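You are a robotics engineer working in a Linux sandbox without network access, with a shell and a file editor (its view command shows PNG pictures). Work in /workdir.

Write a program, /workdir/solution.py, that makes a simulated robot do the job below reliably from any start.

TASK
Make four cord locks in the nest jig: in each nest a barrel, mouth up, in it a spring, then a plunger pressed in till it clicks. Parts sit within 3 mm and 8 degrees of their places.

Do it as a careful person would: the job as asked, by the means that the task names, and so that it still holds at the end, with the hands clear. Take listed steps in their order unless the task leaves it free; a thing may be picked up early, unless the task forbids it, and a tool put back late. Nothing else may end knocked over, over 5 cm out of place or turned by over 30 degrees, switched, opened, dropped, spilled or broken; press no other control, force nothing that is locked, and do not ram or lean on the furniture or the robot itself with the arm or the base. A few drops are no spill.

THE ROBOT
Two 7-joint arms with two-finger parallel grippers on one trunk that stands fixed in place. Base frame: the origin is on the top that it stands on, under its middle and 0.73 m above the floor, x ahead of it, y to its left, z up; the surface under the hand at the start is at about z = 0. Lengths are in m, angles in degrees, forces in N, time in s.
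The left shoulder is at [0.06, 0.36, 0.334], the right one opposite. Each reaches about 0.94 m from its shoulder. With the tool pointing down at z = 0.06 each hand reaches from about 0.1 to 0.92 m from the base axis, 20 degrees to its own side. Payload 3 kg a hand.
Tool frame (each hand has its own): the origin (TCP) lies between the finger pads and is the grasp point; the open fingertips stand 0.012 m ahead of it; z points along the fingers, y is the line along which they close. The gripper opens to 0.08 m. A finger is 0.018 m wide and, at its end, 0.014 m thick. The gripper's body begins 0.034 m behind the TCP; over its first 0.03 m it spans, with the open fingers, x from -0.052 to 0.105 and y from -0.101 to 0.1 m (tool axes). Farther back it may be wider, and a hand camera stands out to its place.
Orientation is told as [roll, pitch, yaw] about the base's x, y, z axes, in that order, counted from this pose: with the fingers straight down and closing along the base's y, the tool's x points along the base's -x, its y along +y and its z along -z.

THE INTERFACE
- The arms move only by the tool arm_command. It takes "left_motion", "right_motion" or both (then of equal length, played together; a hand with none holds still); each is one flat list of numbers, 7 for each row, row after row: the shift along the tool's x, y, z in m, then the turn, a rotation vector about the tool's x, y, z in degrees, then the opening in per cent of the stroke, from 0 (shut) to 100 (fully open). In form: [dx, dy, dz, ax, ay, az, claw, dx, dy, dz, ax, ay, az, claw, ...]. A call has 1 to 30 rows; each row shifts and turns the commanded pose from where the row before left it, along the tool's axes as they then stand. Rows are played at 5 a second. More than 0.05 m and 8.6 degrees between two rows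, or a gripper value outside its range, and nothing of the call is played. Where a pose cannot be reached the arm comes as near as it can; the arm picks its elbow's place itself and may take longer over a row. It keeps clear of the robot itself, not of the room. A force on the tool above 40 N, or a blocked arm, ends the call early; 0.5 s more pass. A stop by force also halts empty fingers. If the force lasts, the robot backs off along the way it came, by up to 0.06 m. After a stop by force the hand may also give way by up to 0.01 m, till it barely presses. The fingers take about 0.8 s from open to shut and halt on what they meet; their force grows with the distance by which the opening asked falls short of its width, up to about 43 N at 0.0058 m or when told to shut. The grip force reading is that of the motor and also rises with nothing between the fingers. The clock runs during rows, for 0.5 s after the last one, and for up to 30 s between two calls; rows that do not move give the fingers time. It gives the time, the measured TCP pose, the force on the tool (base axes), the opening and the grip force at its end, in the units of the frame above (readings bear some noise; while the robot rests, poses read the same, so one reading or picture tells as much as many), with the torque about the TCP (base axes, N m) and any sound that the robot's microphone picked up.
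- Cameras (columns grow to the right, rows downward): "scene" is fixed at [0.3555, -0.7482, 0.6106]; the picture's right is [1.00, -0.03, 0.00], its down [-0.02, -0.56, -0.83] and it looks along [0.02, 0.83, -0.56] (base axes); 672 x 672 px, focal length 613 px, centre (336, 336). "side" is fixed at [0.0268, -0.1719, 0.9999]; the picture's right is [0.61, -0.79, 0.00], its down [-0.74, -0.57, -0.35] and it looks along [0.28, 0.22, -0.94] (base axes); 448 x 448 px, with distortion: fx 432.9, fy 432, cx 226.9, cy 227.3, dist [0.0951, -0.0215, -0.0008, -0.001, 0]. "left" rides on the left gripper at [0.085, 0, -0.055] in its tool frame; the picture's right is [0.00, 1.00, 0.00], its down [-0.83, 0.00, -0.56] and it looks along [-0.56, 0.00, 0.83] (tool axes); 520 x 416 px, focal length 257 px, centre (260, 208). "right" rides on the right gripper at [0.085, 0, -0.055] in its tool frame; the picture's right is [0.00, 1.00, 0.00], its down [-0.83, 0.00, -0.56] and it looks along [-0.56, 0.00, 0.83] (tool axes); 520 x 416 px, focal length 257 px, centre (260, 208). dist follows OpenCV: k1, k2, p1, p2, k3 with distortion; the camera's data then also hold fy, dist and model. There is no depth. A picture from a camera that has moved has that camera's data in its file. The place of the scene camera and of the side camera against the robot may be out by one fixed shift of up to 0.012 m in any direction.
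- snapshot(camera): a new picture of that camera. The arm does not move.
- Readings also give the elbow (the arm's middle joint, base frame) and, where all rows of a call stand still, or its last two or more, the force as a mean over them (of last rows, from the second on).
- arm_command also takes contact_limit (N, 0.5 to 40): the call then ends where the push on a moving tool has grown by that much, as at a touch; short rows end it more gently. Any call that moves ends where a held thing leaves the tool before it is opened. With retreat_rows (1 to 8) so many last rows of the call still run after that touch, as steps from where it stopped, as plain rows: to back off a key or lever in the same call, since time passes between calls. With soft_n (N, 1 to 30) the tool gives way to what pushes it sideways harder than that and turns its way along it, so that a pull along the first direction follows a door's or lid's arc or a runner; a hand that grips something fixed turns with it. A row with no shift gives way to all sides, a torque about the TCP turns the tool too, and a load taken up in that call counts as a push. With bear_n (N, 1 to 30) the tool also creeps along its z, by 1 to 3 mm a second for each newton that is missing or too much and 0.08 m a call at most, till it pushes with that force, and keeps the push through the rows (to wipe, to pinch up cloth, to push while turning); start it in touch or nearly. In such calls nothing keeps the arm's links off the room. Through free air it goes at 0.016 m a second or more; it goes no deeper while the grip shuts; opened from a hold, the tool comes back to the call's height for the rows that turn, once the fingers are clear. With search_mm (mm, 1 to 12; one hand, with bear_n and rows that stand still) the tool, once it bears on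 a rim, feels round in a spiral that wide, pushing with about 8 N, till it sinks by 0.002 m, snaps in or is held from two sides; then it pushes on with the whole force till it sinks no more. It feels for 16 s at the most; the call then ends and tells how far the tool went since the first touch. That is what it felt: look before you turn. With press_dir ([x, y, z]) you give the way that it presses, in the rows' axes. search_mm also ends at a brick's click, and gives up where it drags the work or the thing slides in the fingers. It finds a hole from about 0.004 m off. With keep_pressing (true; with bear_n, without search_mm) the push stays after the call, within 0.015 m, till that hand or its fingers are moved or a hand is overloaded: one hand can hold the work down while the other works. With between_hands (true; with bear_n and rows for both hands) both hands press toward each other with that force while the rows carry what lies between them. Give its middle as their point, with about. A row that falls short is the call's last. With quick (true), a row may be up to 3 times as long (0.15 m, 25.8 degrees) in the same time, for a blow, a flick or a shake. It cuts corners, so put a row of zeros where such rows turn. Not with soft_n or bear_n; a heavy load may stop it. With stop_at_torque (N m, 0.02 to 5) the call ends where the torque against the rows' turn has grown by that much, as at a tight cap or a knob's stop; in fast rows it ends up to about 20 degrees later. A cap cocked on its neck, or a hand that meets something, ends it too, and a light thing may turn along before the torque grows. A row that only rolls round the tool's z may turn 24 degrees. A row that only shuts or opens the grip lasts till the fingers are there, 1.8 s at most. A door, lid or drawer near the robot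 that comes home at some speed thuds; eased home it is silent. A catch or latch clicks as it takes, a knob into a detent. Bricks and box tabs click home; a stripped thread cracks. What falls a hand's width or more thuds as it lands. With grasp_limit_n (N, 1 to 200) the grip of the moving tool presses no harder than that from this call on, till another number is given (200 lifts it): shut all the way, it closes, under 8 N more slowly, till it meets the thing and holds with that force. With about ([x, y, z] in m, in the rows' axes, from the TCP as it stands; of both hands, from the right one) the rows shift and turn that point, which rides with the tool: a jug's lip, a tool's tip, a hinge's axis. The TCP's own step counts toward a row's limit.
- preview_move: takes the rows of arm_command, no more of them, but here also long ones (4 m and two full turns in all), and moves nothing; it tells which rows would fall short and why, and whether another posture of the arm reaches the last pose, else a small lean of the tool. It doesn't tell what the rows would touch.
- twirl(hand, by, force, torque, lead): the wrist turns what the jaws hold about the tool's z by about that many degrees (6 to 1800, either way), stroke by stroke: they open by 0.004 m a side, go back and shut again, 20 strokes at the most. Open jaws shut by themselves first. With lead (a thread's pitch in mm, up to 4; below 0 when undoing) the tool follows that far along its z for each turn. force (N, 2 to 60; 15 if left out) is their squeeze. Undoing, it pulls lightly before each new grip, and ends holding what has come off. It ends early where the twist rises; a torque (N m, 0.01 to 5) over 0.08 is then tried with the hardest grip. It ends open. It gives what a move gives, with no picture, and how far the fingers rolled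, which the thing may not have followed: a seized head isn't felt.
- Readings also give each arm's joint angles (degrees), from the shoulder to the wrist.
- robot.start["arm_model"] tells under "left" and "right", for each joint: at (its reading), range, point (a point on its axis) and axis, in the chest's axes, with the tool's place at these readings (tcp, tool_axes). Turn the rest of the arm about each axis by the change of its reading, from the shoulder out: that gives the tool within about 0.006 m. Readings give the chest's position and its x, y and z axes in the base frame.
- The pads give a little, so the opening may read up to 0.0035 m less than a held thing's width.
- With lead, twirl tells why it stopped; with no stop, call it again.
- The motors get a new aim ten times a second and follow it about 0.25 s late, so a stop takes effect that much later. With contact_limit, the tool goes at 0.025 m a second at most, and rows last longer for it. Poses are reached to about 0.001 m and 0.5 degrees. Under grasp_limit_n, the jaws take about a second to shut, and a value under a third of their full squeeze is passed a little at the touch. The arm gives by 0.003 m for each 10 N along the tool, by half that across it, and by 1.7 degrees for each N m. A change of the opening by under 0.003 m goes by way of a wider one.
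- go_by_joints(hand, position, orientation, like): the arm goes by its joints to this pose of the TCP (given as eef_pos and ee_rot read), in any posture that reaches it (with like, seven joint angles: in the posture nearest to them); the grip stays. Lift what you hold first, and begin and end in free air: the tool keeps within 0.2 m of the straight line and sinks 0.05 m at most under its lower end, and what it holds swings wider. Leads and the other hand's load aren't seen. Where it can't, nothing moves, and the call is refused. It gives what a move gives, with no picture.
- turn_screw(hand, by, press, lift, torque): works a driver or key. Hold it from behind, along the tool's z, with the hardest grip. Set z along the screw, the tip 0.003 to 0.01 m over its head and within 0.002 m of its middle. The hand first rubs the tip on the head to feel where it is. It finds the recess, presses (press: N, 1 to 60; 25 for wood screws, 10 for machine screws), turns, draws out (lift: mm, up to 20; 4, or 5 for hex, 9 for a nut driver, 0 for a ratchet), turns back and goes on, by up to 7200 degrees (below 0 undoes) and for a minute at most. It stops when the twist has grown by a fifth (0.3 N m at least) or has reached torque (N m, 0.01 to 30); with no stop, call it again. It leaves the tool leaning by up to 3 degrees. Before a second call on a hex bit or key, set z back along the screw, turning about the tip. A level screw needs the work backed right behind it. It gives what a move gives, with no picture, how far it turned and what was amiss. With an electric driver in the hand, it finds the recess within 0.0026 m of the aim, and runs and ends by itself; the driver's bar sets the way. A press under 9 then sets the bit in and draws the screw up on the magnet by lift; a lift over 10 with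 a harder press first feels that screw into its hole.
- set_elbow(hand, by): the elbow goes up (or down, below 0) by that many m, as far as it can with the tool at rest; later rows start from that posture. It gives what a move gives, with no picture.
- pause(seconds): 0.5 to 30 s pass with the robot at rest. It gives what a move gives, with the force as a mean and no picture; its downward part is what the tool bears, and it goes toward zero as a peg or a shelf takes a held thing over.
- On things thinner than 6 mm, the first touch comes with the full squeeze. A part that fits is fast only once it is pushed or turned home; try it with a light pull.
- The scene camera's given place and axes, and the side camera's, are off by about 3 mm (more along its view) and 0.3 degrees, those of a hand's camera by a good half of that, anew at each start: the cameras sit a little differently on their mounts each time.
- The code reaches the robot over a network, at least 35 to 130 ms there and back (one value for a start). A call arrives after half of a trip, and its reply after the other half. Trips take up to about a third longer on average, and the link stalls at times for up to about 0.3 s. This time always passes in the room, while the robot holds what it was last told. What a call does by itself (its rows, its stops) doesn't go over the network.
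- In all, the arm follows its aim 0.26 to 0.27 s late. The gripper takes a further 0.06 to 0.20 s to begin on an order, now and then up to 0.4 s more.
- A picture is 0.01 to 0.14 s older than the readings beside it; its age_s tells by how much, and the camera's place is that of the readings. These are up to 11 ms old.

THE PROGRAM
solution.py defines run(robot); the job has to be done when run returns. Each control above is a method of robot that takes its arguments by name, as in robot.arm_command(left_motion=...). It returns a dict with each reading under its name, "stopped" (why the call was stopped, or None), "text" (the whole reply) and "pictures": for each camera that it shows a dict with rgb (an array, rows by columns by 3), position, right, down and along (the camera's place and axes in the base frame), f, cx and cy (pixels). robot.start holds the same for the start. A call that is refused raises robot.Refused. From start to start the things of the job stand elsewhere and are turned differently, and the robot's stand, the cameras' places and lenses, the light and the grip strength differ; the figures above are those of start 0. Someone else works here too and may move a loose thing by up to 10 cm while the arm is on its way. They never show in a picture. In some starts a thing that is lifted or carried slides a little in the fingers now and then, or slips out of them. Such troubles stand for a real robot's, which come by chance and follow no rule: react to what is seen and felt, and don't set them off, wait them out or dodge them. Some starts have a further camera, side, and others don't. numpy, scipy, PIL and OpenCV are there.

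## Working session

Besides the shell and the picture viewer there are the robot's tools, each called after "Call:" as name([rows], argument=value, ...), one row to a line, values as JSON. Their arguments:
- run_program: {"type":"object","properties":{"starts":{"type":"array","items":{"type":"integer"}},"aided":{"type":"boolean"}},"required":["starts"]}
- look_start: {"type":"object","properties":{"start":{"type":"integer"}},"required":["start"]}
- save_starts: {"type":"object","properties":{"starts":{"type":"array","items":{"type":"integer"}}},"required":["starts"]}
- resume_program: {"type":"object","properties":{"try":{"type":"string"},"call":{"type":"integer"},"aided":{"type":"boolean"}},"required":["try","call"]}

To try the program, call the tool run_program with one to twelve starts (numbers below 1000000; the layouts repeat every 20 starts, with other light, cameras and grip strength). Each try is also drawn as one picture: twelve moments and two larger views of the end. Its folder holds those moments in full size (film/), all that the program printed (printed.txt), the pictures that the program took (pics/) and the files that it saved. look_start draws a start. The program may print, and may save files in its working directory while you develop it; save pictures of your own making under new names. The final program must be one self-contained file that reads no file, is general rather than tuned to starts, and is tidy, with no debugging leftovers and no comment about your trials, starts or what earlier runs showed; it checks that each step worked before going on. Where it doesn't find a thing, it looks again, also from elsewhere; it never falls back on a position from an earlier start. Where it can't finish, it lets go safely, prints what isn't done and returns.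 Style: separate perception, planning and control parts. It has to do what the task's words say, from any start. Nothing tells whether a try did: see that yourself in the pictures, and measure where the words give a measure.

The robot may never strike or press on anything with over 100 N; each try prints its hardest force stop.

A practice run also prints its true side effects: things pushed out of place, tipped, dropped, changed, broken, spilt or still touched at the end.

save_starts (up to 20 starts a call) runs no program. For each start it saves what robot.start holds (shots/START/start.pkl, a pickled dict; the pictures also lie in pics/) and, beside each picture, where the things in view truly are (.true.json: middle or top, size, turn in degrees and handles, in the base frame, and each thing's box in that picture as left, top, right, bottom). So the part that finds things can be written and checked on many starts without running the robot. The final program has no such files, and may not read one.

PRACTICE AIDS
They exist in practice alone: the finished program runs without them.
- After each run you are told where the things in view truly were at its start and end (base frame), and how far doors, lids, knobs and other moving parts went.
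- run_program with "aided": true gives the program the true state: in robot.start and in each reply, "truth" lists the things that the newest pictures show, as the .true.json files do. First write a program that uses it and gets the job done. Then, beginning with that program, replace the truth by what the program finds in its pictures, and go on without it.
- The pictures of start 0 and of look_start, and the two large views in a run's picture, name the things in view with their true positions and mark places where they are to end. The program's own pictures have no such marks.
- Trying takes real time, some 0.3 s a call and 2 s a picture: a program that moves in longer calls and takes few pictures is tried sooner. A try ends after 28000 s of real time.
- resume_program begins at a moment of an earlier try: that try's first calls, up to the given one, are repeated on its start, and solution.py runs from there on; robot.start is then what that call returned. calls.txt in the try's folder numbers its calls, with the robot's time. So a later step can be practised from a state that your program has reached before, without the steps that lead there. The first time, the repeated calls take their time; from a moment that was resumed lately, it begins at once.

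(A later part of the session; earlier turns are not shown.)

```bash
cd /workdir && cat src/24_task.py src/30_arm.py src/31_job.py
```

```text
# ---- The order of work, and the choice of arm -----------------------------------------

TRIMS = (0.0, 0.004, 0.008)
STANDING_TILTS, LYING_TILTS = [0, 5, 9, 13], [96, 103, 110]


def handiest(options):
    """The cheapest pair of an arm and its plan; the arm that is out already is favoured."""
    return min(options, key=lambda option: option[1].cost + 0.6 * option[0].parked, default=None)


class Planner:
    """Decides what is done next and how. Its methods give None where they find no way."""

    def __init__(self, scene, arms):
        self.scene, self.arms = scene, arms
        self.space = cache(lambda trim: Space(scene.ground, scene.clutter, trim))

    def navigator(self, arm, trim=0.0):
        parked, = (other.kinematics for other in self.arms if other is not arm)
        return Navigator(arm.kinematics, parked, self.space(trim), self.scene.parts(), arm.mishaps)

    def next_move(self, trouble_spots):
        """The part to handle next and its nest, which is None for a part that is in the way.

        Nests are cleared first, then given barrels, springs and plungers, each time the part that
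        looks most like one. A part that keeps giving trouble waits till the rest is done.
        """
        def troubles(part):
            return sum(apart(part.centre, spot) < 0.015 for spot in trouble_spots)

        parts = sorted((part for part in self.scene.loose if part.shape in ASSEMBLY),
                       key=lambda part: -(part.quality + 0.2) * 0.85 ** troubles(part))
        moves = []
        for nest, stage in sorted(enumerate(self.scene.stages), key=lambda pair: pair[1]):
            strays = [(part, None) for part in parts
                      if stage == 0 and apart(part.centre, self.scene.nests[nest]) < 0.02]
            fits = [(part, nest) for part in parts if ASSEMBLY.index(part.shape) == stage]
            moves += (strays or fits)[:1]
        return min(moves, key=lambda move: (troubles(move[0]) > 2, move[1] is not None),
                   default=None)

    def leg(self, arm, start, end):
        routes = (self.navigator(arm, trim).route(start, end, arm.width) for trim in TRIMS)
        return next(filter(None, routes), None)

    def route(self, arm, end):
        """The stances of a way to an end: direct, or else back along the trail and by the park."""
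        if direct := self.leg(arm, arm.stance, end):
            return direct
        park, back = park_stance(arm.kinematics), arm.trail[::-1]
        if onward := self.leg(arm, park, end):
            for count, stance in enumerate(back):
                if home := self.leg(arm, stance, park):
                    return back[1:count + 1] + home + onward
        return None

    def viewpoints(self, arms, spot, count, slant, taken, distances):
        """The arm that sees a spot best, with its viewpoints."""
        eyes = [view.eye.p for view in taken]
        options = {arm: self.navigator(arm).viewpoints(
            spot, arm.posture, count, slant, eyes, distances) for arm in arms}
        best = min(arms, key=lambda arm: sum(r.cost - 20 for r in options[arm]) + arm.parked)
        return best, options[best]

    def with_headings(self, goal, part):
        """Finds the headings along which a hand can lean enough over a goal to stand a part up."""
        poses = [Pose.leaning(goal.spot + 0.017 * UP, yaw, 50) for yaw in range(0, 360, 15)]
        return replace(goal, headings=frozenset(
            round(reach.pose.roll_pitch_yaw()[2]) % 360
            for arm in self.arms for reach in self.navigator(arm).reaches(poses, 0.035, part)))

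    def transfer(self, part, nest):
        """An arm and its plan to bring a part into a nest, or else a step nearer to that.

        A part that doesn't stand upright is turned and put on the bench first; so is one that can
        only be taken in a way in which it can't be fitted. With no nest, the bench is the aim.
        """
        bench = bench_goals(self.space(0.0), self.scene.parts(but=part), part.centre, 3)
        bench = [self.with_headings(goal, part) if part.tilt else goal for goal in bench]
        if nest is not None and part.tilt == 0:
            aim = [nest_goal(self.scene, nest, part.shape)], [0]
        else:
            aim = bench, STANDING_TILTS if part.tilt < 115 else LYING_TILTS
        for trim, (goals, tilts) in itertools.product(TRIMS, (aim, (bench, [part.tilt]))):
            options = [(arm, plan) for arm in self.arms if (plan := plan_transfer(
                self.navigator(arm, trim), arm.posture, part, goals, tilts, fine=trim > 0))]
            if options:
                return handiest(options)
        return None

    def way_to_bench(self, arm):
        """A reach and a goal at which an arm can put its load down, if possible one swing away."""
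        lean, opening = arm.aim.roll_pitch_yaw()[1], arm.width + JAW_PLAY
        navigator, options = self.navigator(arm), []
        for rank, goal in enumerate(bench_goals(self.space(0.0), self.scene.parts(), arm.aim.p, 9)):
            poses, _ = put_poses(arm.load, lean, goal, opening)
            options += [(reach.cost + 0.3 * (rank + joint_travel(arm.posture, reach.hover.posture)),
                         reach, goal) for reach in navigator.reaches(poses, opening)]
        ways = [option[1:] for option in sorted(options, key=lambda option: option[0])[:30]]
        direct = (way for way in ways if navigator.can_swing(arm.stance, way[0].hover, arm.width))
        return next(itertools.chain(direct, ways), None)

    def fingertip_press(self, nest):
        """An arm and its reach to just over a plunger's cap, with shut fingers."""
        spot = seated(PLUNGER, self.scene.nests[nest]).at(PLUNGER.height + FINGER_TIP + 0.005)
        poses = [Pose.leaning(spot, yaw, 0) for yaw in range(0, 360, 15)]
        return handiest([(arm, reach) for arm in self.arms
                         for reach in self.navigator(arm).reaches(poses, 0.0)])


# ======================================================================================
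# Control
# ======================================================================================

class Setback(Exception):
    """A step did not work out; it is tried again in another way."""


class Surprise(Setback):
    """Things are not as they were last seen; the job goes on after a new survey."""


class Refusal(Setback):
    """A move could not be begun; the arm stands as it stood."""


class Slip(Surprise):
    """A part fell out of the fingers."""


class Arm:
    """One arm with its gripper and camera: sends the commands and keeps the readings.

    aim is the commanded pose, trail lists the stances taken in free air, and load is the part
    held, in the tool's frame.
    """

    def __init__(self, robot, side):
        self.robot, self.side = robot, side
        chest = Pose(np.array(robot.start["chest position"]), np.array(robot.start["chest axes"]).T)
        self.kinematics = Kinematics(robot.start["arm_model"][side], chest)
        self.camera = Camera()
        self.trail, self.mishaps = [], Mishaps()
        self.load, self.parked, self.heard_click = None, False, False
        self._read(robot.start)
        self._stay()
        self.opening = min(self.width, STROKE)

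    @property
    def pose(self):
        return self.reading.shifted(self.camera.error[0])

    @property
    def stance(self):
        return self.trail[-1]

    def _read(self, reply):
        side = self.side
        self.reading = Pose.from_reading(reply[f"{side}_eef_pos"], reply[f"{side}_ee_rot"])
        self.posture = np.radians(reply[f"{side}_joint angles"])
        self.width = reply[f"{side}_gripper_width"]
        self.heard_click |= bool(re.search(r"^heard.*(snap|click)", reply["text"], re.MULTILINE))

    def _stay(self):
        self.aim = self.pose
        self.trail.append(Stance(self.pose, self.posture))

    def _send(self, control, **arguments):
        try:
            reply = control(**arguments)
        except self.robot.Refused as refusal:
            raise Refusal(f"a move was refused ({refusal})") from None
        self._read(reply)
        return reply

    def _play(self, rows, **options):
        motion = [float(x) for row in rows for x in (*row, 100 * self.opening / STROKE)]
        return self._send(self.robot.arm_command, **{f"{self.side}_motion": motion}, **options)

    def _check(self, reply, touched=False):
        load, stop = self.load, reply["stopped"] or ""
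        if load and (self.width < 1.1 * load.shape.radius or "left the tool" in stop):
            self.let_go()
            raise Slip(f"the {load.shape.name} slipped out of the fingers")
        if stop and not touched:
            raise Surprise(f"a move ended early ({stop})")
        if "out of reach" in reply["text"]:
            raise Setback("a pose was out of reach")

    @contextmanager
    def attempt(self, pose):
        """Lays the blame for a setback on a pose, so that the next plan avoids it."""
        try:
            yield
        except Setback as setback:
            if not isinstance(setback, Slip):
                self.mishaps.poses.append(pose)
            raise

    def swing(self, stance):
        """Goes to a stance by the joints."""
        swing = self.stance.posture, stance.posture
        try:
            reply = self._send(self.robot.go_by_joints, hand=self.side,
                               position=(stance.pose.p - self.camera.error[0]).tolist(),
                               orientation=stance.pose.roll_pitch_yaw().tolist(),
                               like=np.degrees(stance.posture).tolist())
        except Refusal:
            self.mishaps.swings.append(swing)
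            raise
        self.parked = False
        if reply["stopped"]:
            self.mishaps.swings.append(swing)
            self._stay()
        else:
            self.aim = stance.pose
            self.trail.append(stance)
        self._check(reply)

    def slide(self, pose, step=0.02, touch=None):
        """Goes to a pose in a straight line; tells whether a touch of that force ended the move."""
        start, shift = self.aim, pose.p - self.aim.p
        turn = Rotation.from_matrix(start.R.T @ pose.R).as_rotvec()
        count = max(np.linalg.norm(shift) / step, np.degrees(np.linalg.norm(turn)) / 8)
        count = int(np.clip(np.ceil(count), 1, 30))
        axes = [start.R @ Rotation.from_rotvec(turn * i / count).as_matrix() for i in range(count)]
        rows = [[*(shift @ R / count), *np.degrees(turn / count)] for R in axes]
        reply = self._play(rows, **({"contact_limit": touch} if touch else {}))
        if touched := "as much as was asked" in (reply["stopped"] or ""):
            done = (self.pose.p - start.p) @ shift / max(shift @ shift, 1e-12)
            self.aim = Pose(start.p + np.clip(done, 0, 1) * shift, pose.R)
        else:
            self.aim = self.pose if reply["stopped"] or "out of reach" in reply["text"] else pose
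        self._check(reply, touched)
        return touched

    def settle(self, pose, tolerance):
        """Nudges the tool until it reads the given position."""
        for _ in range(6):
            miss = pose.p - self.pose.p
            if np.linalg.norm(miss) > 0.008:
                raise Setback("the hand did not get where it should")
            if np.linalg.norm(miss) < tolerance:
                break
            self.slide(self.aim.shifted(0.75 * miss))

    def retreat(self):
        """Slides back into free air."""
        if np.linalg.norm(self.stance.pose.p - self.aim.p) > 0.001:
            self.slide(self.stance.pose, 0.012)

    def grip(self, opening, squeeze=None):
        self.opening = min(opening, STROKE)
        self._play([np.zeros(6)], **({"grasp_limit_n": squeeze} if squeeze else {}))

    def let_go(self):
        self.load = None
        self.grip(self.width + JAW_PLAY)

    def look(self, ground=None):
        picture = self.robot.snapshot(camera=self.side)["pictures"][self.side]
        return View(picture, self.camera, self.reading, self.width, ground)


SQUEEZES = {BARREL: 20, SPRING: 9, PLUNGER: 30}
HARMLESS_SAG = {BARREL: 0.004, SPRING: 0.0026, PLUNGER: 0.0021}
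PRESSES = (8, 18)
MOST_SURVEYS, MOST_VAIN_SURVEYS, MOST_STEPS = 12, 4, 60
SEARCH_SPOTS = [*box_corners((0.18, 0.4), (-0.33, -0.11, 0.11, 0.33), (0.0,)),
                *box_corners((0.06,), (-0.16, 0.16), (0.0,))]


class Job:
    """Carries the job out, one arm at a time, and checks each step."""

    def __init__(self, robot):
        self.arms = [Arm(robot, side) for side in ("right", "left")]
        self.scene = self.planner = self.way_back = None
        self.stages = [0] * len(NEST_OFFSETS)
        self.survey_views, self.trouble_spots = [], []
        self.surveys = self.vain_surveys = self.regrips = 0
        self.needs_survey = True

    # ---- Moving and looking ----

    def travel(self, arm, stance):
        """Brings an arm to a stance, with the other one parked; a refused route is planned anew."""
        for other in self.arms:
            if other is not arm:
                self.park(other)
        with arm.attempt(stance.pose):
            for _ in range(3):
                route = self.planner.route(arm, stance) if self.planner else [stance]
                if not route:
                    break
                with suppress(Refusal):
                    for stop in route:
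                        arm.swing(stop)
                    return
            raise Refusal("there is no clear way")

    def park(self, arm):
        if not arm.parked:
            self.travel(arm, park_stance(arm.kinematics))
            arm.parked = True

    def look(self, arm):
        return arm.look(self.scene.ground)

    def look_at(self, spot, count, slant, arms=None, taken=(), distances=VIEW_DISTANCES):
        """Views of a spot from different sides; a viewpoint that can't be reached is replaced."""
        views = []
        for _ in range(3):
            arm, reaches = self.planner.viewpoints(
                arms or self.arms, spot, count - len(views), slant, [*taken, *views], distances)
            with suppress(Refusal):
                for reach in reaches:
                    self.travel(arm, reach.hover)
                    views.append(self.look(arm))
                break
        return views

    def adopt(self, ground, views, loose):
        """Makes these findings the ones to plan with."""
        self.survey_views = [view.knowing(ground) for view in views]
        self.scene = Scene(ground, None, loose, self.stages)
        self.scene.clutter = map_clutter(views, self.scene.parts())
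        self.planner = Planner(self.scene, self.arms)

    def overview(self):
        views = []
        for arm in self.arms:
            self.park(arm)
        for arm in self.arms:
            arm.grip(0.04)
            for stance in survey_stances(arm.kinematics):
                with suppress(Refusal):
                    arm.swing(stance)
                    views.append(arm.look())
            arm.swing(park_stance(arm.kinematics))
            arm.parked = True
            learn_bench_colour(arm.camera, views)
        return views

    def survey(self):
        """Finds the jig, what is in it, the loose parts and the clutter."""
        self.surveys += 1
        views = self.overview()
        jig = find_jig(views)
        if jig is None:
            raise Surprise("the jig was not found")
        ground = Ground(jig, find_flats(views))
        self.adopt(ground, [view.knowing(ground) for view in views], [])
        middle = jig.nests().mean(0)
        close = [view for arm in self.arms[::-1] for view in self.look_at(middle, 4, 14, [arm])]
        jig, misfit = calibrate(close, jig) if close else (jig, np.inf)
        if misfit > 0.4:
            raise Surprise("the jig does not look as it should from near")
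        ground = Ground(jig, find_flats(views))
        views = [view.knowing(ground) for view in views + close]
        self.take_stock(views[-len(close):], ground)
        bench = Scene(ground, self.scene.clutter, [], self.stages)
        self.adopt(ground, views, find_parts(views, bench))
        self.vain_surveys += 1
        if self.vain_surveys > 1:
            self.adopt(ground, views, find_parts(views + self.search(), bench))
        self.needs_survey = False

    def search(self):
        """Further views of the bench, at another slant each time."""
        slant = (34, 14, 54)[self.vain_surveys % 3]
        return [view for spot in sorted(SEARCH_SPOTS, key=lambda spot: spot[1])
                for view in self.look_at(spot, 2, slant, distances=VIEW_DISTANCES[1:])]

    def take_stock(self, views, ground):
        """Brings the nests' stages in line with what the views show."""
        for index, nest in enumerate(ground.jig.nests()):
            count, stage = count_by_vote(views, nest), self.stages[index]
            differs = count not in (None, min(stage, UNPRESSED))
            if differs and (stage or barrel_is_upright(views, nest, ground)):
                self.stages[index] = count

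    def examine(self, guess):
        """Looks at a part from near; gives its place and attitude, and the views."""
        views = self.look_at(guess.centre, 2, 34) or self.no_way(f"look at the {guess.shape.name}")
        part = identify(views, guess, self.scene)
        if part.tilt or part.shape is not guess.shape or not part.convincing:
            views += self.look_at(part.centre, 2, 54, taken=views)
            far = views_of(guess.centre, self.survey_views, 3) if len(views) == 1 else []
            part = identify(views + far, guess, self.scene)
        if not part.convincing:
            raise Surprise(f"the {guess.shape.name} is not where it was seen")
        self.scene.loose[self.scene.loose.index(guess)] = part
        return part, views

    def confirm(self, arm, nest, stage):
        """Checks that a nest shows the parts of a stage, if need be from further sides."""
        spot, count = self.scene.nests[nest], min(stage, UNPRESSED)
        if (count_in_nest(self.look(arm), spot) != count
                and count_by_vote(self.look_at(spot + 0.01 * UP, 3, 14), spot) != count):
            raise Surprise(f"the {ASSEMBLY[count - 1].name} does not sit in its place")
        self.stages[nest] = stage
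        self.vain_surveys = self.regrips = 0
        self.forget_mishaps()

    def forget_mishaps(self):
        for arm in self.arms:
            arm.mishaps = Mishaps()

    def no_way(self, deed):
        self.forget_mishaps()
        raise Surprise(f"no way was found to {deed}")

    # ---- Handling parts ----

    def pinpoint(self, arm, part, views):
        """Looks at a part once more, with the camera of the hand that is about to take it."""
        view = self.look(arm)
        seen = relocate([view], part, self.scene)
        if seen.quality < -0.4 or (seen.convincing and apart(seen.centre, part.centre) > 0.004):
            raise Surprise(f"the {part.shape.name} is no longer where it was")
        own = [other for other in views if other.camera is arm.camera]
        return relocate([view, *own] if seen.convincing else own or views, part, self.scene)

    def pick_up(self, arm, plan, part, views):
        pinch = plan.grip.pinch
        arm.grip(pinch.opening)
        self.travel(arm, plan.pick.hover)
        with arm.attempt(plan.pick.pose):
            seen = self.pinpoint(arm, part, views)
            pose = plan.pick.pose.shifted((seen.centre - part.centre) * [1, 1, 0])
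            if arm.slide(pose.shifted(0.001 * unit(arm.aim.p - pose.p)), 0.01, touch=5):
                raise Surprise("the hand touched something on its way")
            arm.settle(pose, 0.001)
            arm.grip(0.0, SQUEEZES[part.shape])
            if not pinch.narrowest < arm.width < pinch.widest:
                arm.grip(pinch.opening)
                raise Surprise(f"the fingers did not close on the {part.shape.name}")
        load = seen.seen_from(arm.pose)
        arm.load = replace(load, centre=load.centre * [1, 0, 1])
        self.way_back = plan.pick, goal_under(seen)
        self.scene.loose.remove(part)
        arm.retreat()

    def line_up(self, arm, reach, goal):
        """Brings the load from the hover to just over a goal; gives the way that is left."""
        load = arm.load.carried_by(reach.pose)
        rise = max(goal.rim - load.points[:, 2].min(), 0) + 0.005
        over = reach.pose.shifted(np.r_[(goal.spot - load.centre)[:2], rise])
        with arm.attempt(reach.pose):
            arm.slide(over.shifted(0.001 * UP), 0.012)
            arm.settle(over, 0.0008)
        return rise

    def put_on_bench(self, arm, reach, goal):
        self.travel(arm, reach.hover)
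        rise = self.line_up(arm, reach, goal)
        if arm.slide(arm.aim.shifted(-(rise + 0.0005) * UP), 0.001, touch=3):
            arm.slide(arm.aim.shifted(0.0008 * UP))
        self.scene.loose.append(arm.load.carried_by(arm.pose))
        arm.let_go()
        arm.retreat()

    def approach_nest(self, arm, reach, goal):
        """Lines the load up over its nest and checks both; gives the way left and the sag."""
        self.travel(arm, reach.hover)
        views = [self.look(arm)]
        count = count_in_nest(views[0], self.scene.nests[goal.nest], arm.load)
        if count not in (None, self.stages[goal.nest]) and not self.regrips:
            self.regrips += 1
            raise Surprise("the nest does not look as it was left")
        rise = self.line_up(arm, reach, goal)
        slid = sag(views + [self.look(arm)], arm.load)
        if abs(slid) > HARMLESS_SAG[arm.load.shape] and self.regrips < 2:
            self.regrips += 1
            raise Setback(f"the {arm.load.shape.name} has slid in the fingers")
        return rise, slid

    def fit(self, arm, reach, goal):
        """Puts the load into its nest, and presses it home if it is a plunger."""
        shape = arm.load.shape
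        rise, slid = self.approach_nest(arm, reach, goal)
        arm.heard_click = False
        touched = arm.slide(arm.aim.shifted(-rise * UP), touch=3)
        short = arm.pose.p[2] - reach.pose.p[2] - max(slid, 0)
        if touched and not arm.heard_click and short > 0.003:
            arm.mishaps.poses.append(reach.pose)
            raise Surprise(f"the {shape.name} did not go in")
        if shape is PLUNGER:
            self.press(arm, 0.006)
        arm.let_go()
        arm.retreat()
        clicked = shape is PLUNGER and arm.heard_click
        self.confirm(arm, goal.nest, FINISHED if clicked else self.stages[goal.nest] + 1)

    def press(self, arm, depth):
        """Presses down, first lightly and then harder, until a click is heard."""
        for force in PRESSES:
            if not arm.heard_click:
                arm.slide(arm.aim.shifted(-depth * UP), 0.002, touch=force)

    def press_with_fingertips(self, nest):
        arm, reach = self.planner.fingertip_press(nest) or self.no_way("press the plunger")
        arm.grip(0.0, SQUEEZES[PLUNGER])
        self.travel(arm, reach.hover)
        arm.heard_click = False
        arm.slide(reach.pose, 0.01, touch=3)
        self.press(arm, 0.012)
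        if not arm.heard_click:
            raise Surprise("the plunger did not click")
        arm.retreat()
        self.confirm(arm, nest, FINISHED)

    def handle(self, guess, nest):
        """Brings a part into a nest, or one step nearer to it."""
        self.trouble_spots.append(guess.centre)
        part, views = self.examine(guess)
        if part.shape is guess.shape:
            arm, plan = (self.planner.transfer(part, nest)
                         or self.no_way(f"take the {part.shape.name}"))
            self.pick_up(arm, plan, part, views)
            put = self.put_on_bench if plan.goal.nest is None else self.fit
            put(arm, plan.put, plan.goal)
        self.trouble_spots.pop()

    # ---- The job as a whole ----

    def step(self):
        """Does the next thing; False if none is left."""
        if move := self.planner.next_move(self.trouble_spots):
            self.handle(*move)
        elif UNPRESSED in self.stages:
            self.press_with_fingertips(self.stages.index(UNPRESSED))
        elif min(self.stages) < FINISHED and self.vain_surveys < MOST_VAIN_SURVEYS:
            raise Surprise(f"a {ASSEMBLY[min(self.stages)].name} is missing")
        else:
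            return self.final_look()
        return True

    def final_look(self):
        """Tells whether the nests turn out to need more work."""
        before = list(self.stages)
        self.take_stock(self.look_at(self.scene.nests.mean(0), 3, 14), self.scene.ground)
        return self.stages != before

    @contextmanager
    def noting_setbacks(self):
        """Reports a setback instead of passing it on; a surprise calls for a new survey."""
        try:
            yield
        except Setback as setback:
            print(f"Setback: {setback}.")
            self.needs_survey |= isinstance(setback, Surprise)

    def free_hand(self, arm):
        """Gets a hand out into free air, and anything that it holds safely down."""
        for attempt in range(4):
            with self.noting_setbacks():
                arm.retreat()
                if arm.load:
                    way = self.planner.way_to_bench(arm) if attempt < 3 else None
                    self.put_on_bench(arm, *(way or self.way_back))
                return
        with self.noting_setbacks():
            if arm.load:
                arm.slide(arm.aim.shifted(-arm.aim.p[2] * UP), 0.003, touch=3)
            arm.let_go()
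            arm.retreat()

    def work(self):
        for _ in range(MOST_STEPS):
            if self.needs_survey and self.surveys == MOST_SURVEYS:
                return
            with self.noting_setbacks():
                if self.needs_survey:
                    self.survey()
                if not self.step():
                    return
            for arm in self.arms:
                self.free_hand(arm)

    def run(self):
        for arm in self.arms:
            with suppress(Setback):
                arm.slide(arm.aim.shifted(max(0, 0.33 - arm.aim.p[2]) * UP))
                arm.slide(park_stance(arm.kinematics).pose, step=0.045)
            with suppress(Setback):
                arm.swing(park_stance(arm.kinematics))
            arm.parked = True
        self.work()
        for arm in self.arms:
            with suppress(Setback):
                self.park(arm)
        lacks = ("no barrel", "no spring", "no plunger", "a plunger that has not clicked")
        undone = [f"nest {nest + 1} has {lacks[stage]}" for nest, stage in enumerate(self.stages)
                  if stage < FINISHED]
        print("Not done: " + "; ".join(undone) + "." if undone else "All four cord locks are made.")


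def run(robot):
    Job(robot).run()
```

```bash
cd /workdir && cat src/00_head.py src/21_space.py; cat dev/data.py; cat dev/mess.py
```

```text
"""Assembles four cord locks (barrel, spring, plunger) in the nest jig.

The file has four parts: geometry, perception, planning and control.
Lengths are in m and forces in N. Angles are in degrees, except for joint angles (radians).
"""
import itertools
import re
from contextlib import contextmanager, suppress
from dataclasses import dataclass, field, replace
from functools import cache, cached_property

import cv2
import numpy as np
from scipy import ndimage
from scipy.optimize import least_squares
from scipy.spatial.transform import Rotation

# ======================================================================================
# Geometry
# ======================================================================================

UP = np.array([0.0, 0.0, 1.0])
TOOL_DOWN = np.diag([-1.0, 1.0, -1.0])
STROKE = 0.08
FINGER_TIP = 0.012


def unit(v):
    return v / np.linalg.norm(v, axis=-1, keepdims=True)


def angle_between(a, b):
    return np.degrees(np.arccos(np.clip(np.dot(a, b), -1.0, 1.0)))


def apart(a, b):
    """Horizontal distance between two points."""
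    return np.hypot(a[0] - b[0], a[1] - b[1])


@dataclass(frozen=True, eq=False)
class Pose:
    """A frame: its origin p, and its axes as the columns of R."""
    p: np.ndarray
    R: np.ndarray

    @staticmethod
    def from_reading(position, roll_pitch_yaw):
        turn = Rotation.from_euler("xyz", roll_pitch_yaw, degrees=True).as_matrix()
        return Pose(np.array(position, float), turn @ TOOL_DOWN)

    @staticmethod
    def leaning(position, yaw, lean):
        """A tool pose with level jaws; a positive lean raises the camera's side."""
        return Pose.from_reading(position, [0.0, lean, yaw])

    def roll_pitch_yaw(self):
        return Rotation.from_matrix(self.R @ TOOL_DOWN).as_euler("xyz", degrees=True)

    def outward(self, points):
        return np.asarray(points) @ self.R.T + self.p

    def inward(self, points):
        return (np.asarray(points) - self.p) @ self.R

    def shifted(self, by):
        return Pose(self.p + by, self.R)


def circle(count):
    angles = np.arange(count) * 2 * np.pi / count
    return np.column_stack([np.cos(angles), np.sin(angles), 0 * angles])


def direction(tilt, heading):
    tilt, heading = np.radians([tilt, heading])
    return np.array([np.sin(tilt) * np.cos(heading), np.sin(tilt) * np.sin(heading), np.cos(tilt)])


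def box_corners(xs, ys, zs):
    return np.array(list(itertools.product(xs, ys, zs)))


def finger_hulls(opening):
    """Corners of the convex pieces of both fingers, in the tool frame."""
    # Cross sections from the tip back: z, half width, inner face and outer face.
    sections = [(FINGER_TIP, 0.009, 0.0, 0.0142), (-0.007, 0.009, 0.0, 0.0155),
                (-0.024, 0.0105, 0.004, 0.0265), (-0.036, 0.0105, 0.004, 0.0265)]
    cuts = [box_corners((-w, w), (inner, outer), (z,)) + [0, opening / 2, 0]
            for z, w, inner, outer in sections]
    return [np.vstack(pair) * [1, side, 1] for pair in zip(cuts, cuts[1:]) for side in (1, -1)]


# ---- Free space -----------------------------------------------------------------------

def skin(corners, step):
    """Points on the faces of a block with eight corners."""
    block = corners.reshape(2, 2, 2, 3)
    for axis in range(3):
        first, last = np.moveaxis(block, axis, 0)
        count = int(np.linalg.norm(last - first, axis=-1).max() / step) + 2
        block = np.linspace(first, last, count, axis=axis)
    outer = np.ones(block.shape[:3], bool)
    outer[1:-1, 1:-1, 1:-1] = False
    return block[outer]


def finger_points(opening):
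    return np.vstack([skin(hull, 0.005 if hull[:, 2].max() > 0 else 0.01)
                      for hull in finger_hulls(opening)])


HAND_CAMERA_SLANT = 34
HAND_CAMERA = Pose(np.array([0.085, 0.0, -0.055]),
                   Rotation.from_euler("y", -HAND_CAMERA_SLANT, degrees=True).as_matrix())
# The gripper's body, its flange, the block on its side, the last link with its two lugs,
# and the camera with its stalk.
HAND_POINTS = np.vstack([skin(corners, 0.016) for corners in (
    box_corners((-0.02, 0.02), (-0.102, 0.102), (-0.1, -0.034)),
    box_corners((-0.032, 0.032), (-0.04, 0.04), (-0.103, -0.075)),
    box_corners((-0.052, -0.037), (-0.016, 0.016), (-0.08, -0.045)),
    box_corners((-0.044, 0.044), (-0.035, 0.035), (-0.13, -0.103)),
    box_corners((-0.028, 0.028), (-0.09, 0.09), (-0.145, -0.103)),
    box_corners((0.035, 0.08), (-0.004, 0.004), (-0.095, -0.07)),
    HAND_CAMERA.outward(box_corners((-0.012, 0.012), (-0.012, 0.012), (-0.024, 0))))])
LOAD_POINTS = skin(box_corners((-0.012, 0.012), (-0.012, 0.012), (0.012, 0.024)), 0.013)


def part_gaps(part, points):
    """About how far points lie from a part."""
    radii, heights = np.vstack(part.shape.pieces).T
    x, y, z = (part.frame.inward(points) + part.shape.height / 2 * UP).T
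    return np.hypot(np.maximum(np.hypot(x, y) - np.interp(z, heights, radii), 0),
                    z - z.clip(0, part.shape.height))


@dataclass(frozen=True)
class Block:
    """An upright box grown sideways by a radius; a cylinder if the box has no width."""
    centre: tuple
    half_size: tuple
    radius: float

    def gaps(self, points):
        x, y, z = np.moveaxis(np.maximum(np.abs(points - self.centre) - self.half_size, 0), -1, 0)
        return np.hypot(np.maximum(np.hypot(x, y) - self.radius, 0), z)


# The robot's trunk: its foot, its neck, the bracket that juts out, and the pole.
TRUNK = [Block(*sizes) for sizes in (
    ((0, 0, 0), (0, 0, 0.045), 0.052), ((0, 0, 0), (0, 0, 0.105), 0.04),
    ((-0.016, 0, 0.1125), (0.094, 0.025, 0.01), 0.0), ((-0.045, 0, 0.5), (0.05, 0, 0.4), 0.02))]


def pedestal_zones(trim):
    """The room round the arms' pedestals that the robot will not enter."""
    return [Block((0.06, y, 0.105), (0, 0, 0.075), 0.103 - trim / 2) for y in (-0.36, 0.36)]


class Space:
    """Distances from the things that stay put: clutter, fixtures, the back wall and the trunk."""
    LEVELS = np.float32([TRAY_FLOOR, NEST_FLOOR, FLAT_TOP, JIG_TOP,
                         *np.arange(0.025, TALLEST, 0.01)])

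    def __init__(self, ground, clutter, trim=0.0):
        """The outlines err outward; in tight places, trim takes that much off them."""
        self.trim, self.body = trim, TRUNK + pedestal_zones(trim)
        trimmed = cv2.erode(clutter, disc(trim / CELL))
        heights = np.maximum(ground.heights, np.where(footprint(0.075 * RING), 0, trimmed))
        self.reaches = np.dstack([np.float16(distance_to(heights > below + 1e-4) * CELL)
                                  for below in (0, *self.LEVELS[:-1])])
        open_rows = np.flatnonzero((clutter < TALLEST / 2).mean(1) > 0.1)
        self.wall = BENCH_X[0] + CELL * open_rows.max()

    def gaps(self, points):
        sideways = np.maximum(np.float32(self.reaches[cells_of(points)]) - CELL / 2, 0)
        above = np.maximum(np.float32(points[..., 2:]) - self.LEVELS, 0)
        clutter = np.sqrt((sideways ** 2 + above ** 2).min(-1))
        body = [block.gaps(points) for block in self.body]
        return np.min([clutter, self.wall - points[..., 0], *body], 0)


def ball_gaps(points, centres, radii):
    """The distance from each set of points to the nearest of its set of balls."""
    squares = ((points ** 2).sum(-1)[..., None] + (centres ** 2).sum(-1)[..., None, :]
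               - 2 * points @ np.swapaxes(centres, -1, -2))
    return (np.sqrt(np.maximum(squares, 0)) - radii).min(-1)
import pickle,glob,sys,time,json
sys.path.insert(0,'/workdir/dev'); from mont import mont
exec(''.join(open(f).read() for f in sorted(glob.glob('/workdir/src/*.py'))))
np.set_printoptions(suppress=True,precision=4,linewidth=200)
def shots(run):
    out=[]
    with open(f'/workdir/runs/{run}/shots.pkl','rb') as f:
        while True:
            try: s=pickle.load(f)
            except EOFError: break
            s['pic']['rgb']=cv2.imdecode(s['pic']['rgb'],1); h=s['side']
            s['tool']=Pose.from_reading(s['last'][h+'_eef_pos'],s['last'][h+'_ee_rot']); s['width']=s['last'][h+'_gripper_width']
            out.append(s)
    return out
SURV=['006_start2']+['007_start%d'%s for s in (5,12,13,14,17,18,19)]
def truthJ(run): return np.array([float(x) for x in [l for l in open(f'/workdir/runs/{run}/out.txt') if l.startswith('J ')][0][3:-2].split()])
def things(S):
    T={}
    for s in S:
        for t in s['truth'] or []:
            n=t['name'].replace(' coils','')
            T.setdefault((n,*t['centre'][:2]),t)
    return T
def survey(run):
    S=shots(run); cams={h:Camera() for h in ('left','right')}
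    V=[View(s['pic'],cams[s['side']],s['tool'],s['width']) for s in S]
    sv=V[2:8]+V[17:23]; learn_bench_colour(sv)
    J=truthJ(run); jig,m=calibrate([V[o+i] for i in (1,2,3,6) for o in (8,23)],Jig(J[0],J[1],0))
    V=[View(s['pic'],cams[s['side']],s['tool'],s['width']) for s in S]
    return S,V,jig
def crop(im,v,c,half=0.025,size=150):
    p=v.project(np.array(c,float)); k=2*half/size/(v.eye.inward(c)[2]/v.focal)
    M=np.float32([[k,0,p[0]-k*size/2],[0,k,p[1]-k*size/2]])
    return cv2.warpAffine(im,M,(size,size),flags=cv2.INTER_CUBIC|cv2.WARP_INVERSE_MAP)
def gam(rgb,g=.6): return (255*(rgb[...,::-1]/255.)**g).astype(np.uint8)
def heat(a,lo,hi): return cv2.cvtColor(np.clip((np.nan_to_num(a)-lo)/(hi-lo)*255,0,255).astype(np.uint8),cv2.COLOR_GRAY2BGR)
def true_parts(T):
    out=[]
    for t in T:
        n=t['name']; c=np.array(t['centre'],float)
        if 'ball barrel' in n: out.append((BARREL,c,t))
        elif 'big plunger' in n: out.append((PLUNGER,c,t))
        elif n=='short steel spring': out.append((SPRING,c+[0,0,.0036],t))
        elif n=='short steel spring coils': out.append((SPRING,c-[0,0,.0035],t))
        elif 'black thumb nut' in n: out.append((THUMB_NUT,c,t))
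    res=[]
    for o in out:
        if not any(o[0] is r[0] and np.linalg.norm(o[1]-r[1])<.009 for r in res): res.append(o)
    return res
def overlay(v,c,parts,half=.022,size=250,im=None,cols=((0,255,0),(0,0,255),(255,0,0),(0,255,255))):
    p=v.project(np.array(c,float)); k=2*half/size/(v.eye.inward(c)[2]/v.focal)
    out=gam(crop(v.picture["rgb"],v,c,half,size)).copy() if im is None else im
    for j,part in enumerate(parts):
        for h in part.hulls:
            q=((v.project(h)-p)/k+size/2)*16
            cv2.polylines(out,[cv2.convexHull(q.round().astype(np.int32))],True,cols[j%len(cols)],1,cv2.LINE_AA,4)
    return out
SURV2=['008_start%d'%s for s in (100,102,104,105,109,111,113,114,117,118)]
def survey2(run):
    S=shots(run); cams={h:Camera() for h in ('left','right')}
    V=[View(s['pic'],cams[s['side']],s['tool'],s['width']) for s in S]
    for c in cams.values(): learn_bench_colour(c,V[:18])
    J=truthJ(run); jig,m=calibrate(V[18:26],Jig(J[0],J[1],0))
    G=Ground(jig,find_flats(V[:18]))
    V=[View(s['pic'],cams[s['side']],s['tool'],s['width'],G) for s in S]
    return S,V,G
SH={s.name:s for s in (BARREL,SPRING,PLUNGER,THUMB_NUT)}
def padH(H): return np.pad(H,((0,0),(40,60)),'edge') if H.shape[1]==600 else H
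def world(run):
    d=pickle.load(open(f'/workdir/v/w_{run}.pkl','rb')); G=Ground(Jig(*d['jig']),d['flats'])
    F=[Part(SH[n],c,a) for n,c,a in d['F']]
    st=pickle.load(open(f'/workdir/runs/{run}/start.pkl','rb'))
    chest=Pose(np.array(st['chest position']),np.array(st['chest axes']).T)
    K={h:Kinematics(st['arm_model'][h],chest) for h in ('left','right')}
    return G,F,Space(G,padH(d['H'])),K
import ast,re
def episodes(run):
    """parse a job run: returns shots, views, list of dict(shape, held, shots, jig, ground, locks)"""
    S=shots(run); V=[None]*len(S); eps=[]; cur=None; cams={h:Camera() for h in ('left','right')}; G=None; locks=[0]*4
    for l in open(f'/workdir/runs/{run}/out.txt'):
        if l.startswith('JIG'):
            j,c,f=ast.literal_eval(l[4:]); cams={h:Camera(np.array(e),np.array(b),g) for h,(e,b,g) in zip(('right','left'),c)}
            G=Ground(Jig(*j[:3]),{k:np.array(v) for k,v in f.items()})
        elif m:=re.match(r'   \. \d+ shot (\d+)',l):
            k=int(m[1])
            if k>=len(S): break
            s=S[k]; V[k]=View(s['pic'],cams[s['side']],s['tool'],s['width'],G); s['G']=G; s['locks']=list(locks)
            if cur is not None:
                if cur['released']: cur['after']=k; cur=None
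                else: cur['shots'].append(k)
        elif l.startswith('HELD'):
            n=l.split()[1]; a=re.findall(r'\[[^\]]*\]',l)
            cur=dict(held=Part(SH[n],np.array(ast.literal_eval(a[0])),np.array(ast.literal_eval(a[1]))),shots=[],released=False,G=G,after=None); eps.append(cur)
        elif l.startswith('RELEASE') and cur: cur['released']=True
        elif l.startswith('SETBACK') or 'slipped out' in l: cur=None
        elif l.startswith('LOCKS'): locks=ast.literal_eval(l[6:])
    return S,V,eps
R12=[r.split('/')[-1] for r in sorted(glob.glob('/workdir/runs/012_*'))]
def world2(run,k):
    d=pickle.load(open(f'/workdir/runs/{run}/world{k}.pkl','rb')); G=Ground(Jig(*d['jig']),d['flats'])
    F=[Part(SH[n],c,a,1,1) for n,c,a in d['F']]
    st=pickle.load(open(f'/workdir/runs/{run}/start.pkl','rb'))
    chest=Pose(np.array(st['chest position']),np.array(st['chest axes']).T)
    K={h:Kinematics(st['arm_model'][h],chest) for h in ('left','right')}
    return G,F,padH(d['H']),K
def hmap(H,F=(),pts=None,sc=1.5):
    im=cv2.applyColorMap(np.uint8(np.clip(H/.28,0,1)*255),cv2.COLORMAP_TURBO); im[H==0]=255
    im=cv2.resize(im,None,fx=sc,fy=sc,interpolation=cv2.INTER_NEAREST)
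    px=lambda p:(int((p[1]-BENCH_Y[0])/CELL*sc),int((p[0]-BENCH_X[0])/CELL*sc))
    for f in F: cv2.circle(im,px(f.centre),int(f.shape.radius/CELL*sc),(0,0,0),1)
    if pts is not None:
        for p in pts: cv2.circle(im,px(p),1,(255,0,255),-1)
    return im
def surveys(run):
    """list of (views of the survey, ground, stages) with calibrated cameras"""
    S=shots(run); out=[]; ks=[]; 
    lines=open(f'/workdir/runs/{run}/out.txt').read().split('\n')
    for i,l in enumerate(lines):
        if m:=re.match(r'   \. \d+ shot (\d+)',l):
            k=int(m[1])
            if k>=len(S): break
            if S[k]['side']=='right' and np.linalg.norm(S[k]['tool'].p-[.54,-.44,.34])<.004: ks=[]
            ks.append(k)
        elif l.startswith('JIG'):
            j,c,f=ast.literal_eval(l[4:]); cams={h:Camera(np.array(e),np.array(b),g) for h,(e,b,g) in zip(('right','left'),c)}
            G=Ground(Jig(*j[:3]),{k:np.array(v) for k,v in f.items()})
            st=ast.literal_eval(next((x for x in lines[i:i+40] if x.startswith('LOCKS')),'LOCKS [0,0,0,0]')[6:])
            out.append(([View(S[k]['pic'],cams[S[k]['side']],S[k]['tool'],S[k]['width'],G) for k in ks],G,st,[S[k] for k in ks]))
    return out
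R13=[r.split('/')[-1] for r in sorted(glob.glob('/workdir/runs/013_*'))]
def P(p): return '%s %s %s tilt %.0f q %.2f' % (p.shape.name, p.centre.round(4).tolist(), p.axis.round(2).tolist(), p.tilt, p.quality)
def nestviews(part=0,of=1):
    for f in sorted(glob.glob('/workdir/v/nest_*.pkl'))[part::of]:
        for o in pickle.load(open(f,'rb')):
            v=View({**o['pic'],'rgb':cv2.imdecode(o['pic']['rgb'],1)},Camera(*o['cam']),Pose(*o['tool']),o['w'])
            for n,st in o['nests']: yield f[16:-4],o['k'],v,n,st,o['held'] and Part(SH[o['held'][0]],*o['held'][1:])
class FakeArm:
    def __init__(s,k,side):
        s.kinematics=k; s.side=side; s.trail=[park_stance(k)]; s.mishaps=Mishaps(); s.width=.03; s.parked=True
    stance=property(lambda s:s.trail[-1]); posture=property(lambda s:s.trail[-1].posture)
def planner(run,loose=None,stages=(0,0,0,0)):
    G,F,sp,K=world(run); H=padH(pickle.load(open(f'/workdir/v/w_{run}.pkl','rb'))['H'])
    return Planner(Scene(G,H,F,list(stages)),[FakeArm(K[h],h) for h in ('right','left')])
def try_part(pl,f,nest=3):
    t=time.time()
    for a in pl.arms: del a.trail[1:]
    a,vp=pl.viewpoints(pl.arms,f.centre,2,34,(),VIEW_DISTANCES); rv=vp and pl.route(a,vp[0].hover)
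    r=pl.transfer(f,nest)
    if not r: return 99,'%s %s %.0f NONE v%d %.0fs'%(f.shape.name[0],f.centre[:2].round(3),f.tilt,len(vp),time.time()-t)
    a,T=r; r1=pl.route(a,T.pick.hover); a.trail+=r1 or [T.pick.hover]; r2=pl.route(a,T.put.hover)
    bad=not(r1 and r2 and rv and len(vp)==2)
    return T.cost+50*bad+10*(T.goal.nest is None and not f.tilt),'%s %s %.0f %s c%.1f l%d/%d x%.0f h%.2f nest %s r%s,%s v%d,%s %.0fs'%(f.shape.name[0],f.centre[:2].round(3),f.tilt,a.side[0],T.cost,T.grip.lean,round(T.put.pose.roll_pitch_yaw()[1]),T.grip.pad_x*1e3,T.pick.hover.pose.p[2],T.goal.nest,r1 and len(r1),r2 and len(r2),len(vp),rv and len(rv),time.time()-t)
W13=R13+['012_start100','012_start103','012_start106','012_start107','012_start108']
R15=[r.split('/')[-1] for r in sorted(glob.glob('/workdir/runs/015_*'))]
def idcases(pat='*'):
    for f in sorted(glob.glob(f'/workdir/v/id_{pat}.pkl')):
        for o in pickle.load(open(f,'rb')):
            G=Ground(Jig(*o['jig']),o['flats']); o['G']=G
            o['V']=[View({**p,'rgb':cv2.imdecode(p['rgb'],1)},Camera(*c),Pose(*t),w,G) for p,c,t,w in o['views']]
            o['part']=Part(SH[o['name']],o['c'],unit(o['ax'])); yield o
def sv(name):
    o=pickle.load(open(f'/workdir/v/sv_{name}.pk','rb')); G=Ground(Jig(*o['jig']),o['flats'])
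    V=[View({**p,'rgb':cv2.imdecode(p['rgb'],1)},Camera(*c),Pose(*t),w,G) for p,c,t,w in o['views']]
    return V,G,o['st'],sum(o['truth'],[])
W20=['015_start%d'%s for s in (120,121,102,123,104)]+['016_start125','015_start126','016_start127','015_start128','015_start109','015_start130','016_start131','015_start132','015_start133']+['016_start%d'%s for s in (134,115,116,137,138,119)]


# ---- development only: sets parts down gently in awkward attitudes, then starts the job afresh ----
_LAID = []
def _lay(job, shape, tilt, goal=None, which=None):
    for guess in [which] if which else sorted((p for p in job.scene.loose if p.shape is shape and not any(p is q for q in _LAID) and not p.tilt and apart(p.centre, job.scene.nests.mean(0)) > .06), key=lambda p: -p.quality):
        def plans(part):
            goals = [goal] if goal else bench_goals(job.planner.space(0.0), job.scene.parts(but=part), part.centre, 9)[2:5]
            for trim in TRIMS:
                if o := [(a, pl) for a in job.arms if (pl := plan_transfer(job.planner.navigator(a, trim), a.posture, part, goals, [tilt], fine=trim > 0))]: return o
        if not plans(guess): continue
        part, views = job.examine(guess)
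        if o := plans(part):
            arm, plan = min(o, key=lambda x: x[1].cost)
            job.pick_up(arm, plan, part, views); job.put_on_bench(arm, plan.put, plan.goal)
            print('LAID', shape.name, tilt, plan.goal.spot); _LAID.append(job.scene.loose[-1]); return job.scene.loose[-1]
    print('NOT LAID', shape.name, tilt)
def _mess(robot):
    rng = np.random.default_rng(int(abs(robot.start['left_wrist_force'][0] * 1e3 + robot.start['right_eef_pos'][1] * 1e5)))
    job = Job(robot); work = job.work
    def arrange():
        job.survey(); N = lambda i, z, dx=0, dy=0: np.r_[job.scene.nests[i][:2] + [dx, dy], z]
        layout = int(np.argmax([sum(min(apart(k, p.centre) for p in job.scene.loose) < .01 for k in K) for K in _KEYS]))
        variant = _VARIANTS.get(layout, 'A'); print('LAID variant', variant, layout)
        def fit(shape, n):
            def go():
                while job.stages[n] <= ASSEMBLY.index(shape): job.handle(max((p for p in job.scene.loose if p.shape is shape), key=lambda p: p.quality), n)
            return go
        side = rng.choice([-1, 1])
        unpressed = lambda t: lambda: _lay(job, PLUNGER, t, Goal(N(0, .027), .031, .002))
        on_jig = lambda sh, t: lambda: _lay(job, sh, t, Goal(N(1, .017, side * .017, .022), .017, .007))
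        on_mouth = lambda sh, t: lambda: _lay(job, sh, t, Goal(N(1, .030), .031, .007))
        bench = lambda sh, t: lambda: _lay(job, sh, t)
        in_nest = lambda t: lambda: _lay(job, BARREL, t, Goal(N(3, .009), .018, .009))
        F = lambda name, z, dx=0, dy=0: np.r_[job.scene.ground.flats[name].mean(0)[:2] + [dx, dy], z]
        at = lambda sh, t, spot, rim, fall=.007: lambda: _lay(job, sh, t, Goal(spot, rim, fall))
        def flip(sh, goal=None):
            def go():
                if p := _lay(job, sh, 85): _lay(job, sh, 165, goal, which=p) or _lay(job, sh, 150, goal, which=job.scene.loose[-1])
            return go
        def beside(sh, gap):
            def go():
                q = _LAID[-1]
                for a in rng.permutation(8) * np.pi / 4:
                    spot = np.r_[q.centre[:2] + (q.shape.radius + sh.radius + gap) * np.array([np.cos(a), np.sin(a)]), 0]
                    if all(apart(spot, o.centre) > o.shape.radius + sh.radius + gap - 1e-4 for o in job.scene.loose) and _lay(job, sh, 0, Goal(spot, 0, .003)): return
            return go
        steps = dict(G=[at(PLUNGER, 0, F('holder', .006, -.019, -.022), .012, .003), at(SPRING, 0, N(2, NEST_FLOOR), .017), at(BARREL, 0, F('holder', .012, .038, 0), .012)],
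                     H=[at(PLUNGER, 0, N(1, NEST_FLOOR), .017, .003), at(SPRING, 0, F('tray', TRAY_FLOOR, .02 * side, 0), .012), at(PLUNGER, 0, F('tray', TRAY_FLOOR, -.015 * side, .005), .012, .003)],
                     I=[at(SPRING, 78, N(1, NEST_FLOOR), .017, .012), at(PLUNGER, 75, F('holder', .012, 0, 0), .012), flip(BARREL)],
                     J=[at(SPRING, 78, F('holder', .012, -.038, 0), .012), at(SPRING, 78, F('tray', TRAY_FLOOR), .005, .009), at(PLUNGER, 0, F('holder', .012, .02, 0), .012, .003)],
                     K=[bench(BARREL, 0), beside(PLUNGER, .002), bench(BARREL, 0), beside(SPRING, .006), bench(SPRING, 0), beside(SPRING, .006)],
                     L=[at(SPRING, 0, N(1, 0, side * .04), 0, .003), at(PLUNGER, 0, N(3, 0, -side * .04), 0, .003), at(BARREL, 0, N(0, 0, -side * .043), 0, .003), at(SPRING, 0, F('holder', .012, 0, 0), .012, .003)],
                     M=[at(PLUNGER, 75, N(1, NEST_FLOOR), .017, .012), at(PLUNGER, 75, F('holder', .012, 0, 0), .012), flip(BARREL)],
                     N=[flip(PLUNGER, Goal(N(2, NEST_FLOOR), .017, .009)), at(PLUNGER, 75, F('tray', TRAY_FLOOR), .005, .009), at(SPRING, 0, N(0, NEST_FLOOR, .006), .017)],
                     O=[flip(BARREL, Goal(N(2, NEST_FLOOR), .017, .009)), at(BARREL, 85, F('tray', TRAY_FLOOR), .005, .009), at(SPRING, 0, N(0, .011, 0, -.037), .017, .01)],
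                     A=[fit(BARREL, 0), fit(SPRING, 0), unpressed(0), bench(SPRING, 78), bench(BARREL, 85)],
                     B=[fit(BARREL, 1), fit(BARREL, 2), in_nest(85), on_jig(SPRING, 0)],
                     C=[fit(BARREL, 1), on_jig(SPRING, 78), bench(BARREL, 60)],
                     D=[fit(BARREL, 1), on_mouth(SPRING, 78), in_nest(45)],
                     E=[fit(BARREL, 0), fit(BARREL, 1), fit(SPRING, 0), on_jig(PLUNGER, 75), unpressed(12)],
                     F=[fit(BARREL, 1), fit(SPRING, 1), on_mouth(PLUNGER, 60), bench(SPRING, 78)])[variant]
        for step in steps:
            for _ in range(3):
                try: step(); break
                except Setback as s:
                    print('Mess setback', s)
                    for arm in job.arms: job.free_hand(arm)
                    job.survey()
        print('ARRANGED at call', robot.n); job.surveys = job.vain_surveys = 0; job.needs_survey = True
        work()
    job.work = arrange; job.run()
_run = _mess
_KEYS = [[[0.207, 0.052], [0.255, -0.037], [0.164, -0.047], [0.389, -0.037], [0.384, -0.097], [0.183, -0.113], [0.197, -0.224], [0.455, -0.231]], [[0.294, 0.138], [0.179, -0.013], [0.379, -0.119], [0.398, 0.208], [0.202, -0.122], [0.207, -0.165], [0.407, -0.061], [0.257, -0.085], [0.335, 0.513]], [[0.406, -0.027], [0.412, 0.101], [0.176, 0.15], [0.236, 0.052], [0.169, -0.126], [0.407, 0.042], [0.425, -0.242], [0.556, -0.162]], [[0.187, -0.103], [0.103, 0.13], [0.321, 0.275], [0.283, 0.324], [0.327, 0.103], [0.386, 0.002], [0.346, 0.055], [0.346, -0.056]], [[0.062, 0.126], [0.24, 0.104], [0.085, 0.047], [0.43, 0.128], [0.263, -0.444], [0.303, -0.105], [0.099, -0.086], [0.126, -0.153], [0.191, -0.048]], [[0.194, 0.097], [0.365, 0.026], [0.152, -0.024], [0.341, 0.342], [0.349, 0.069], [0.228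, 0.104], [0.206, 0.036], [0.375, 0.117]], [[0.376, 0.088], [0.181, 0.076], [0.451, 0.211], [0.393, 0.04], [0.135, -0.087], [0.207, -0.032], [0.123, -0.013], [0.412, -0.292]], [[0.409, -0.01], [0.212, -0.035], [0.385, 0.283], [0.23, 0.034], [0.373, -0.083], [0.131, -0.255], [0.403, 0.037], [0.482, -0.234]], [[0.349, -0.11], [0.177, 0.072], [0.111, 0.228], [0.489, 0.277], [0.158, -0.085], [0.183, -0.038], [0.24, -0.004], [0.191, 0.012]], [[0.072, 0.161], [0.364, 0.055], [0.151, 0.045], [0.308, 0.306], [0.113, -0.123], [0.322, -0.008], [0.184, -0.037], [0.267, -0.295]], [[0.387, 0.062], [0.173, -0.123], [0.352, 0.318], [0.379, 0.271], [0.235, -0.063], [0.354, -0.115], [0.387, -0.29], [0.232, 0.004]], [[0.214, 0.007], [0.239, -0.059], [0.149, -0.062], [0.235, 0.218], [0.395, -0.015], [0.398, 0.086], [0.197, -0.206], [0.157, -0.239]], [[0.207, -0.009], [0.244, 0.151], [0.428, -0.036], [0.317, 0.319], [0.226, -0.094], [0.061, -0.211], [0.376, -0.044], [0.491, -0.24]], [[0.217, 0.113], [0.216, -0.004], [0.233, 0.297], [0.177, 0.265], [0.391, 0.074], [0.387, -0.281], [0.172, 0.026], [0.327, -0.328]], [[0.371, 0.023], [0.28, 0.133], [0.193, -0.123], [0.343, -0.074], [0.263, -0.446], [0.416, -0.233], [0.364, -0.153], [0.061, -0.072], [0.274, -0.344]], [[0.159, -0.162], [0.373, 0.005], [0.163, 0.258], [0.418, 0.252], [0.381, -0.066], [0.137, -0.026], [0.287, -0.281], [0.196, -0.239]], [[0.183, -0.208], [0.348, 0.084], [0.384, -0.074], [0.25, -0.179], [0.391, -0.201], [0.396, -0.12], [0.334, 0.515], [0.263, -0.058], [0.202, -0.068]], [[0.204, -0.114], [0.073, -0.068], [0.14, -0.101], [0.352, 0.224], [0.309, -0.031], [0.382, -0.393], [0.491, -0.323], [0.239, 0.013]], [[0.152, -0.017], [0.205, -0.062], [0.398, -0.01], [0.084, -0.005], [0.383, -0.069], [0.224, -0.088], [0.415, -0.174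], [0.203, -0.347]], [[0.205, -0.028], [0.164, 0.104], [0.156, 0.004], [0.164, -0.109], [0.371, -0.086], [0.084, -0.216], [0.246, -0.08], [0.321, -0.316]]]
_VARIANTS = {10:'I',12:'M',13:'N',8:'O',7:'G',16:'K'}
```

```bash
cd /workdir && ls runs/031_start412 runs/031_start407 runs/030_start410 | head -90; grep -n "ARRANGED\|Setback\|SETBACK\|EXAM\|PART\|IDENT" runs/031_start412/out.txt | sed -n 1,80p | cut -c1-200
```

```text
runs/030_start410:
calls.txt
film
film.png
out.txt
pics
printed.txt
shots.pkl
solution.py
start.pkl
world1.pkl
world10.pkl
world11.pkl
world12.pkl
world2.pkl
world3.pkl
world4.pkl
world5.pkl
world6.pkl
world7.pkl
world8.pkl
world9.pkl

runs/031_start407:
calls.txt
film
film.png
out.txt
pics
printed.txt
shots.pkl
solution.py
start.pkl
world1.pkl
world2.pkl
world3.pkl
world4.pkl
world5.pkl

runs/031_start412:
calls.txt
film
film.png
out.txt
pics
printed.txt
shots.pkl
solution.py
start.pkl
world1.pkl
world10.pkl
world11.pkl
world12.pkl
world2.pkl
world3.pkl
world4.pkl
world5.pkl
world6.pkl
world7.pkl
world8.pkl
world9.pkl
221:ARRANGED at call 143
342:Setback: no way was found to take the plunger.
532:Setback: no way was found to take the plunger.
725:Setback: no way was found to take the plunger.
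983:Setback: the fingers did not close on the barrel.
1368:Setback: no way was found to take the plunger.
1482:Setback: no way was found to take the plunger.
1655:Setback: no way was found to take the plunger.
1830:Setback: no way was found to take the plunger.
2000:Setback: the plunger is not where it was seen.
2175:Setback: no way was found to take the plunger.
2351:Setback: no way was found to take the plunger.
2522:Setback: no way was found to take the plunger.
```

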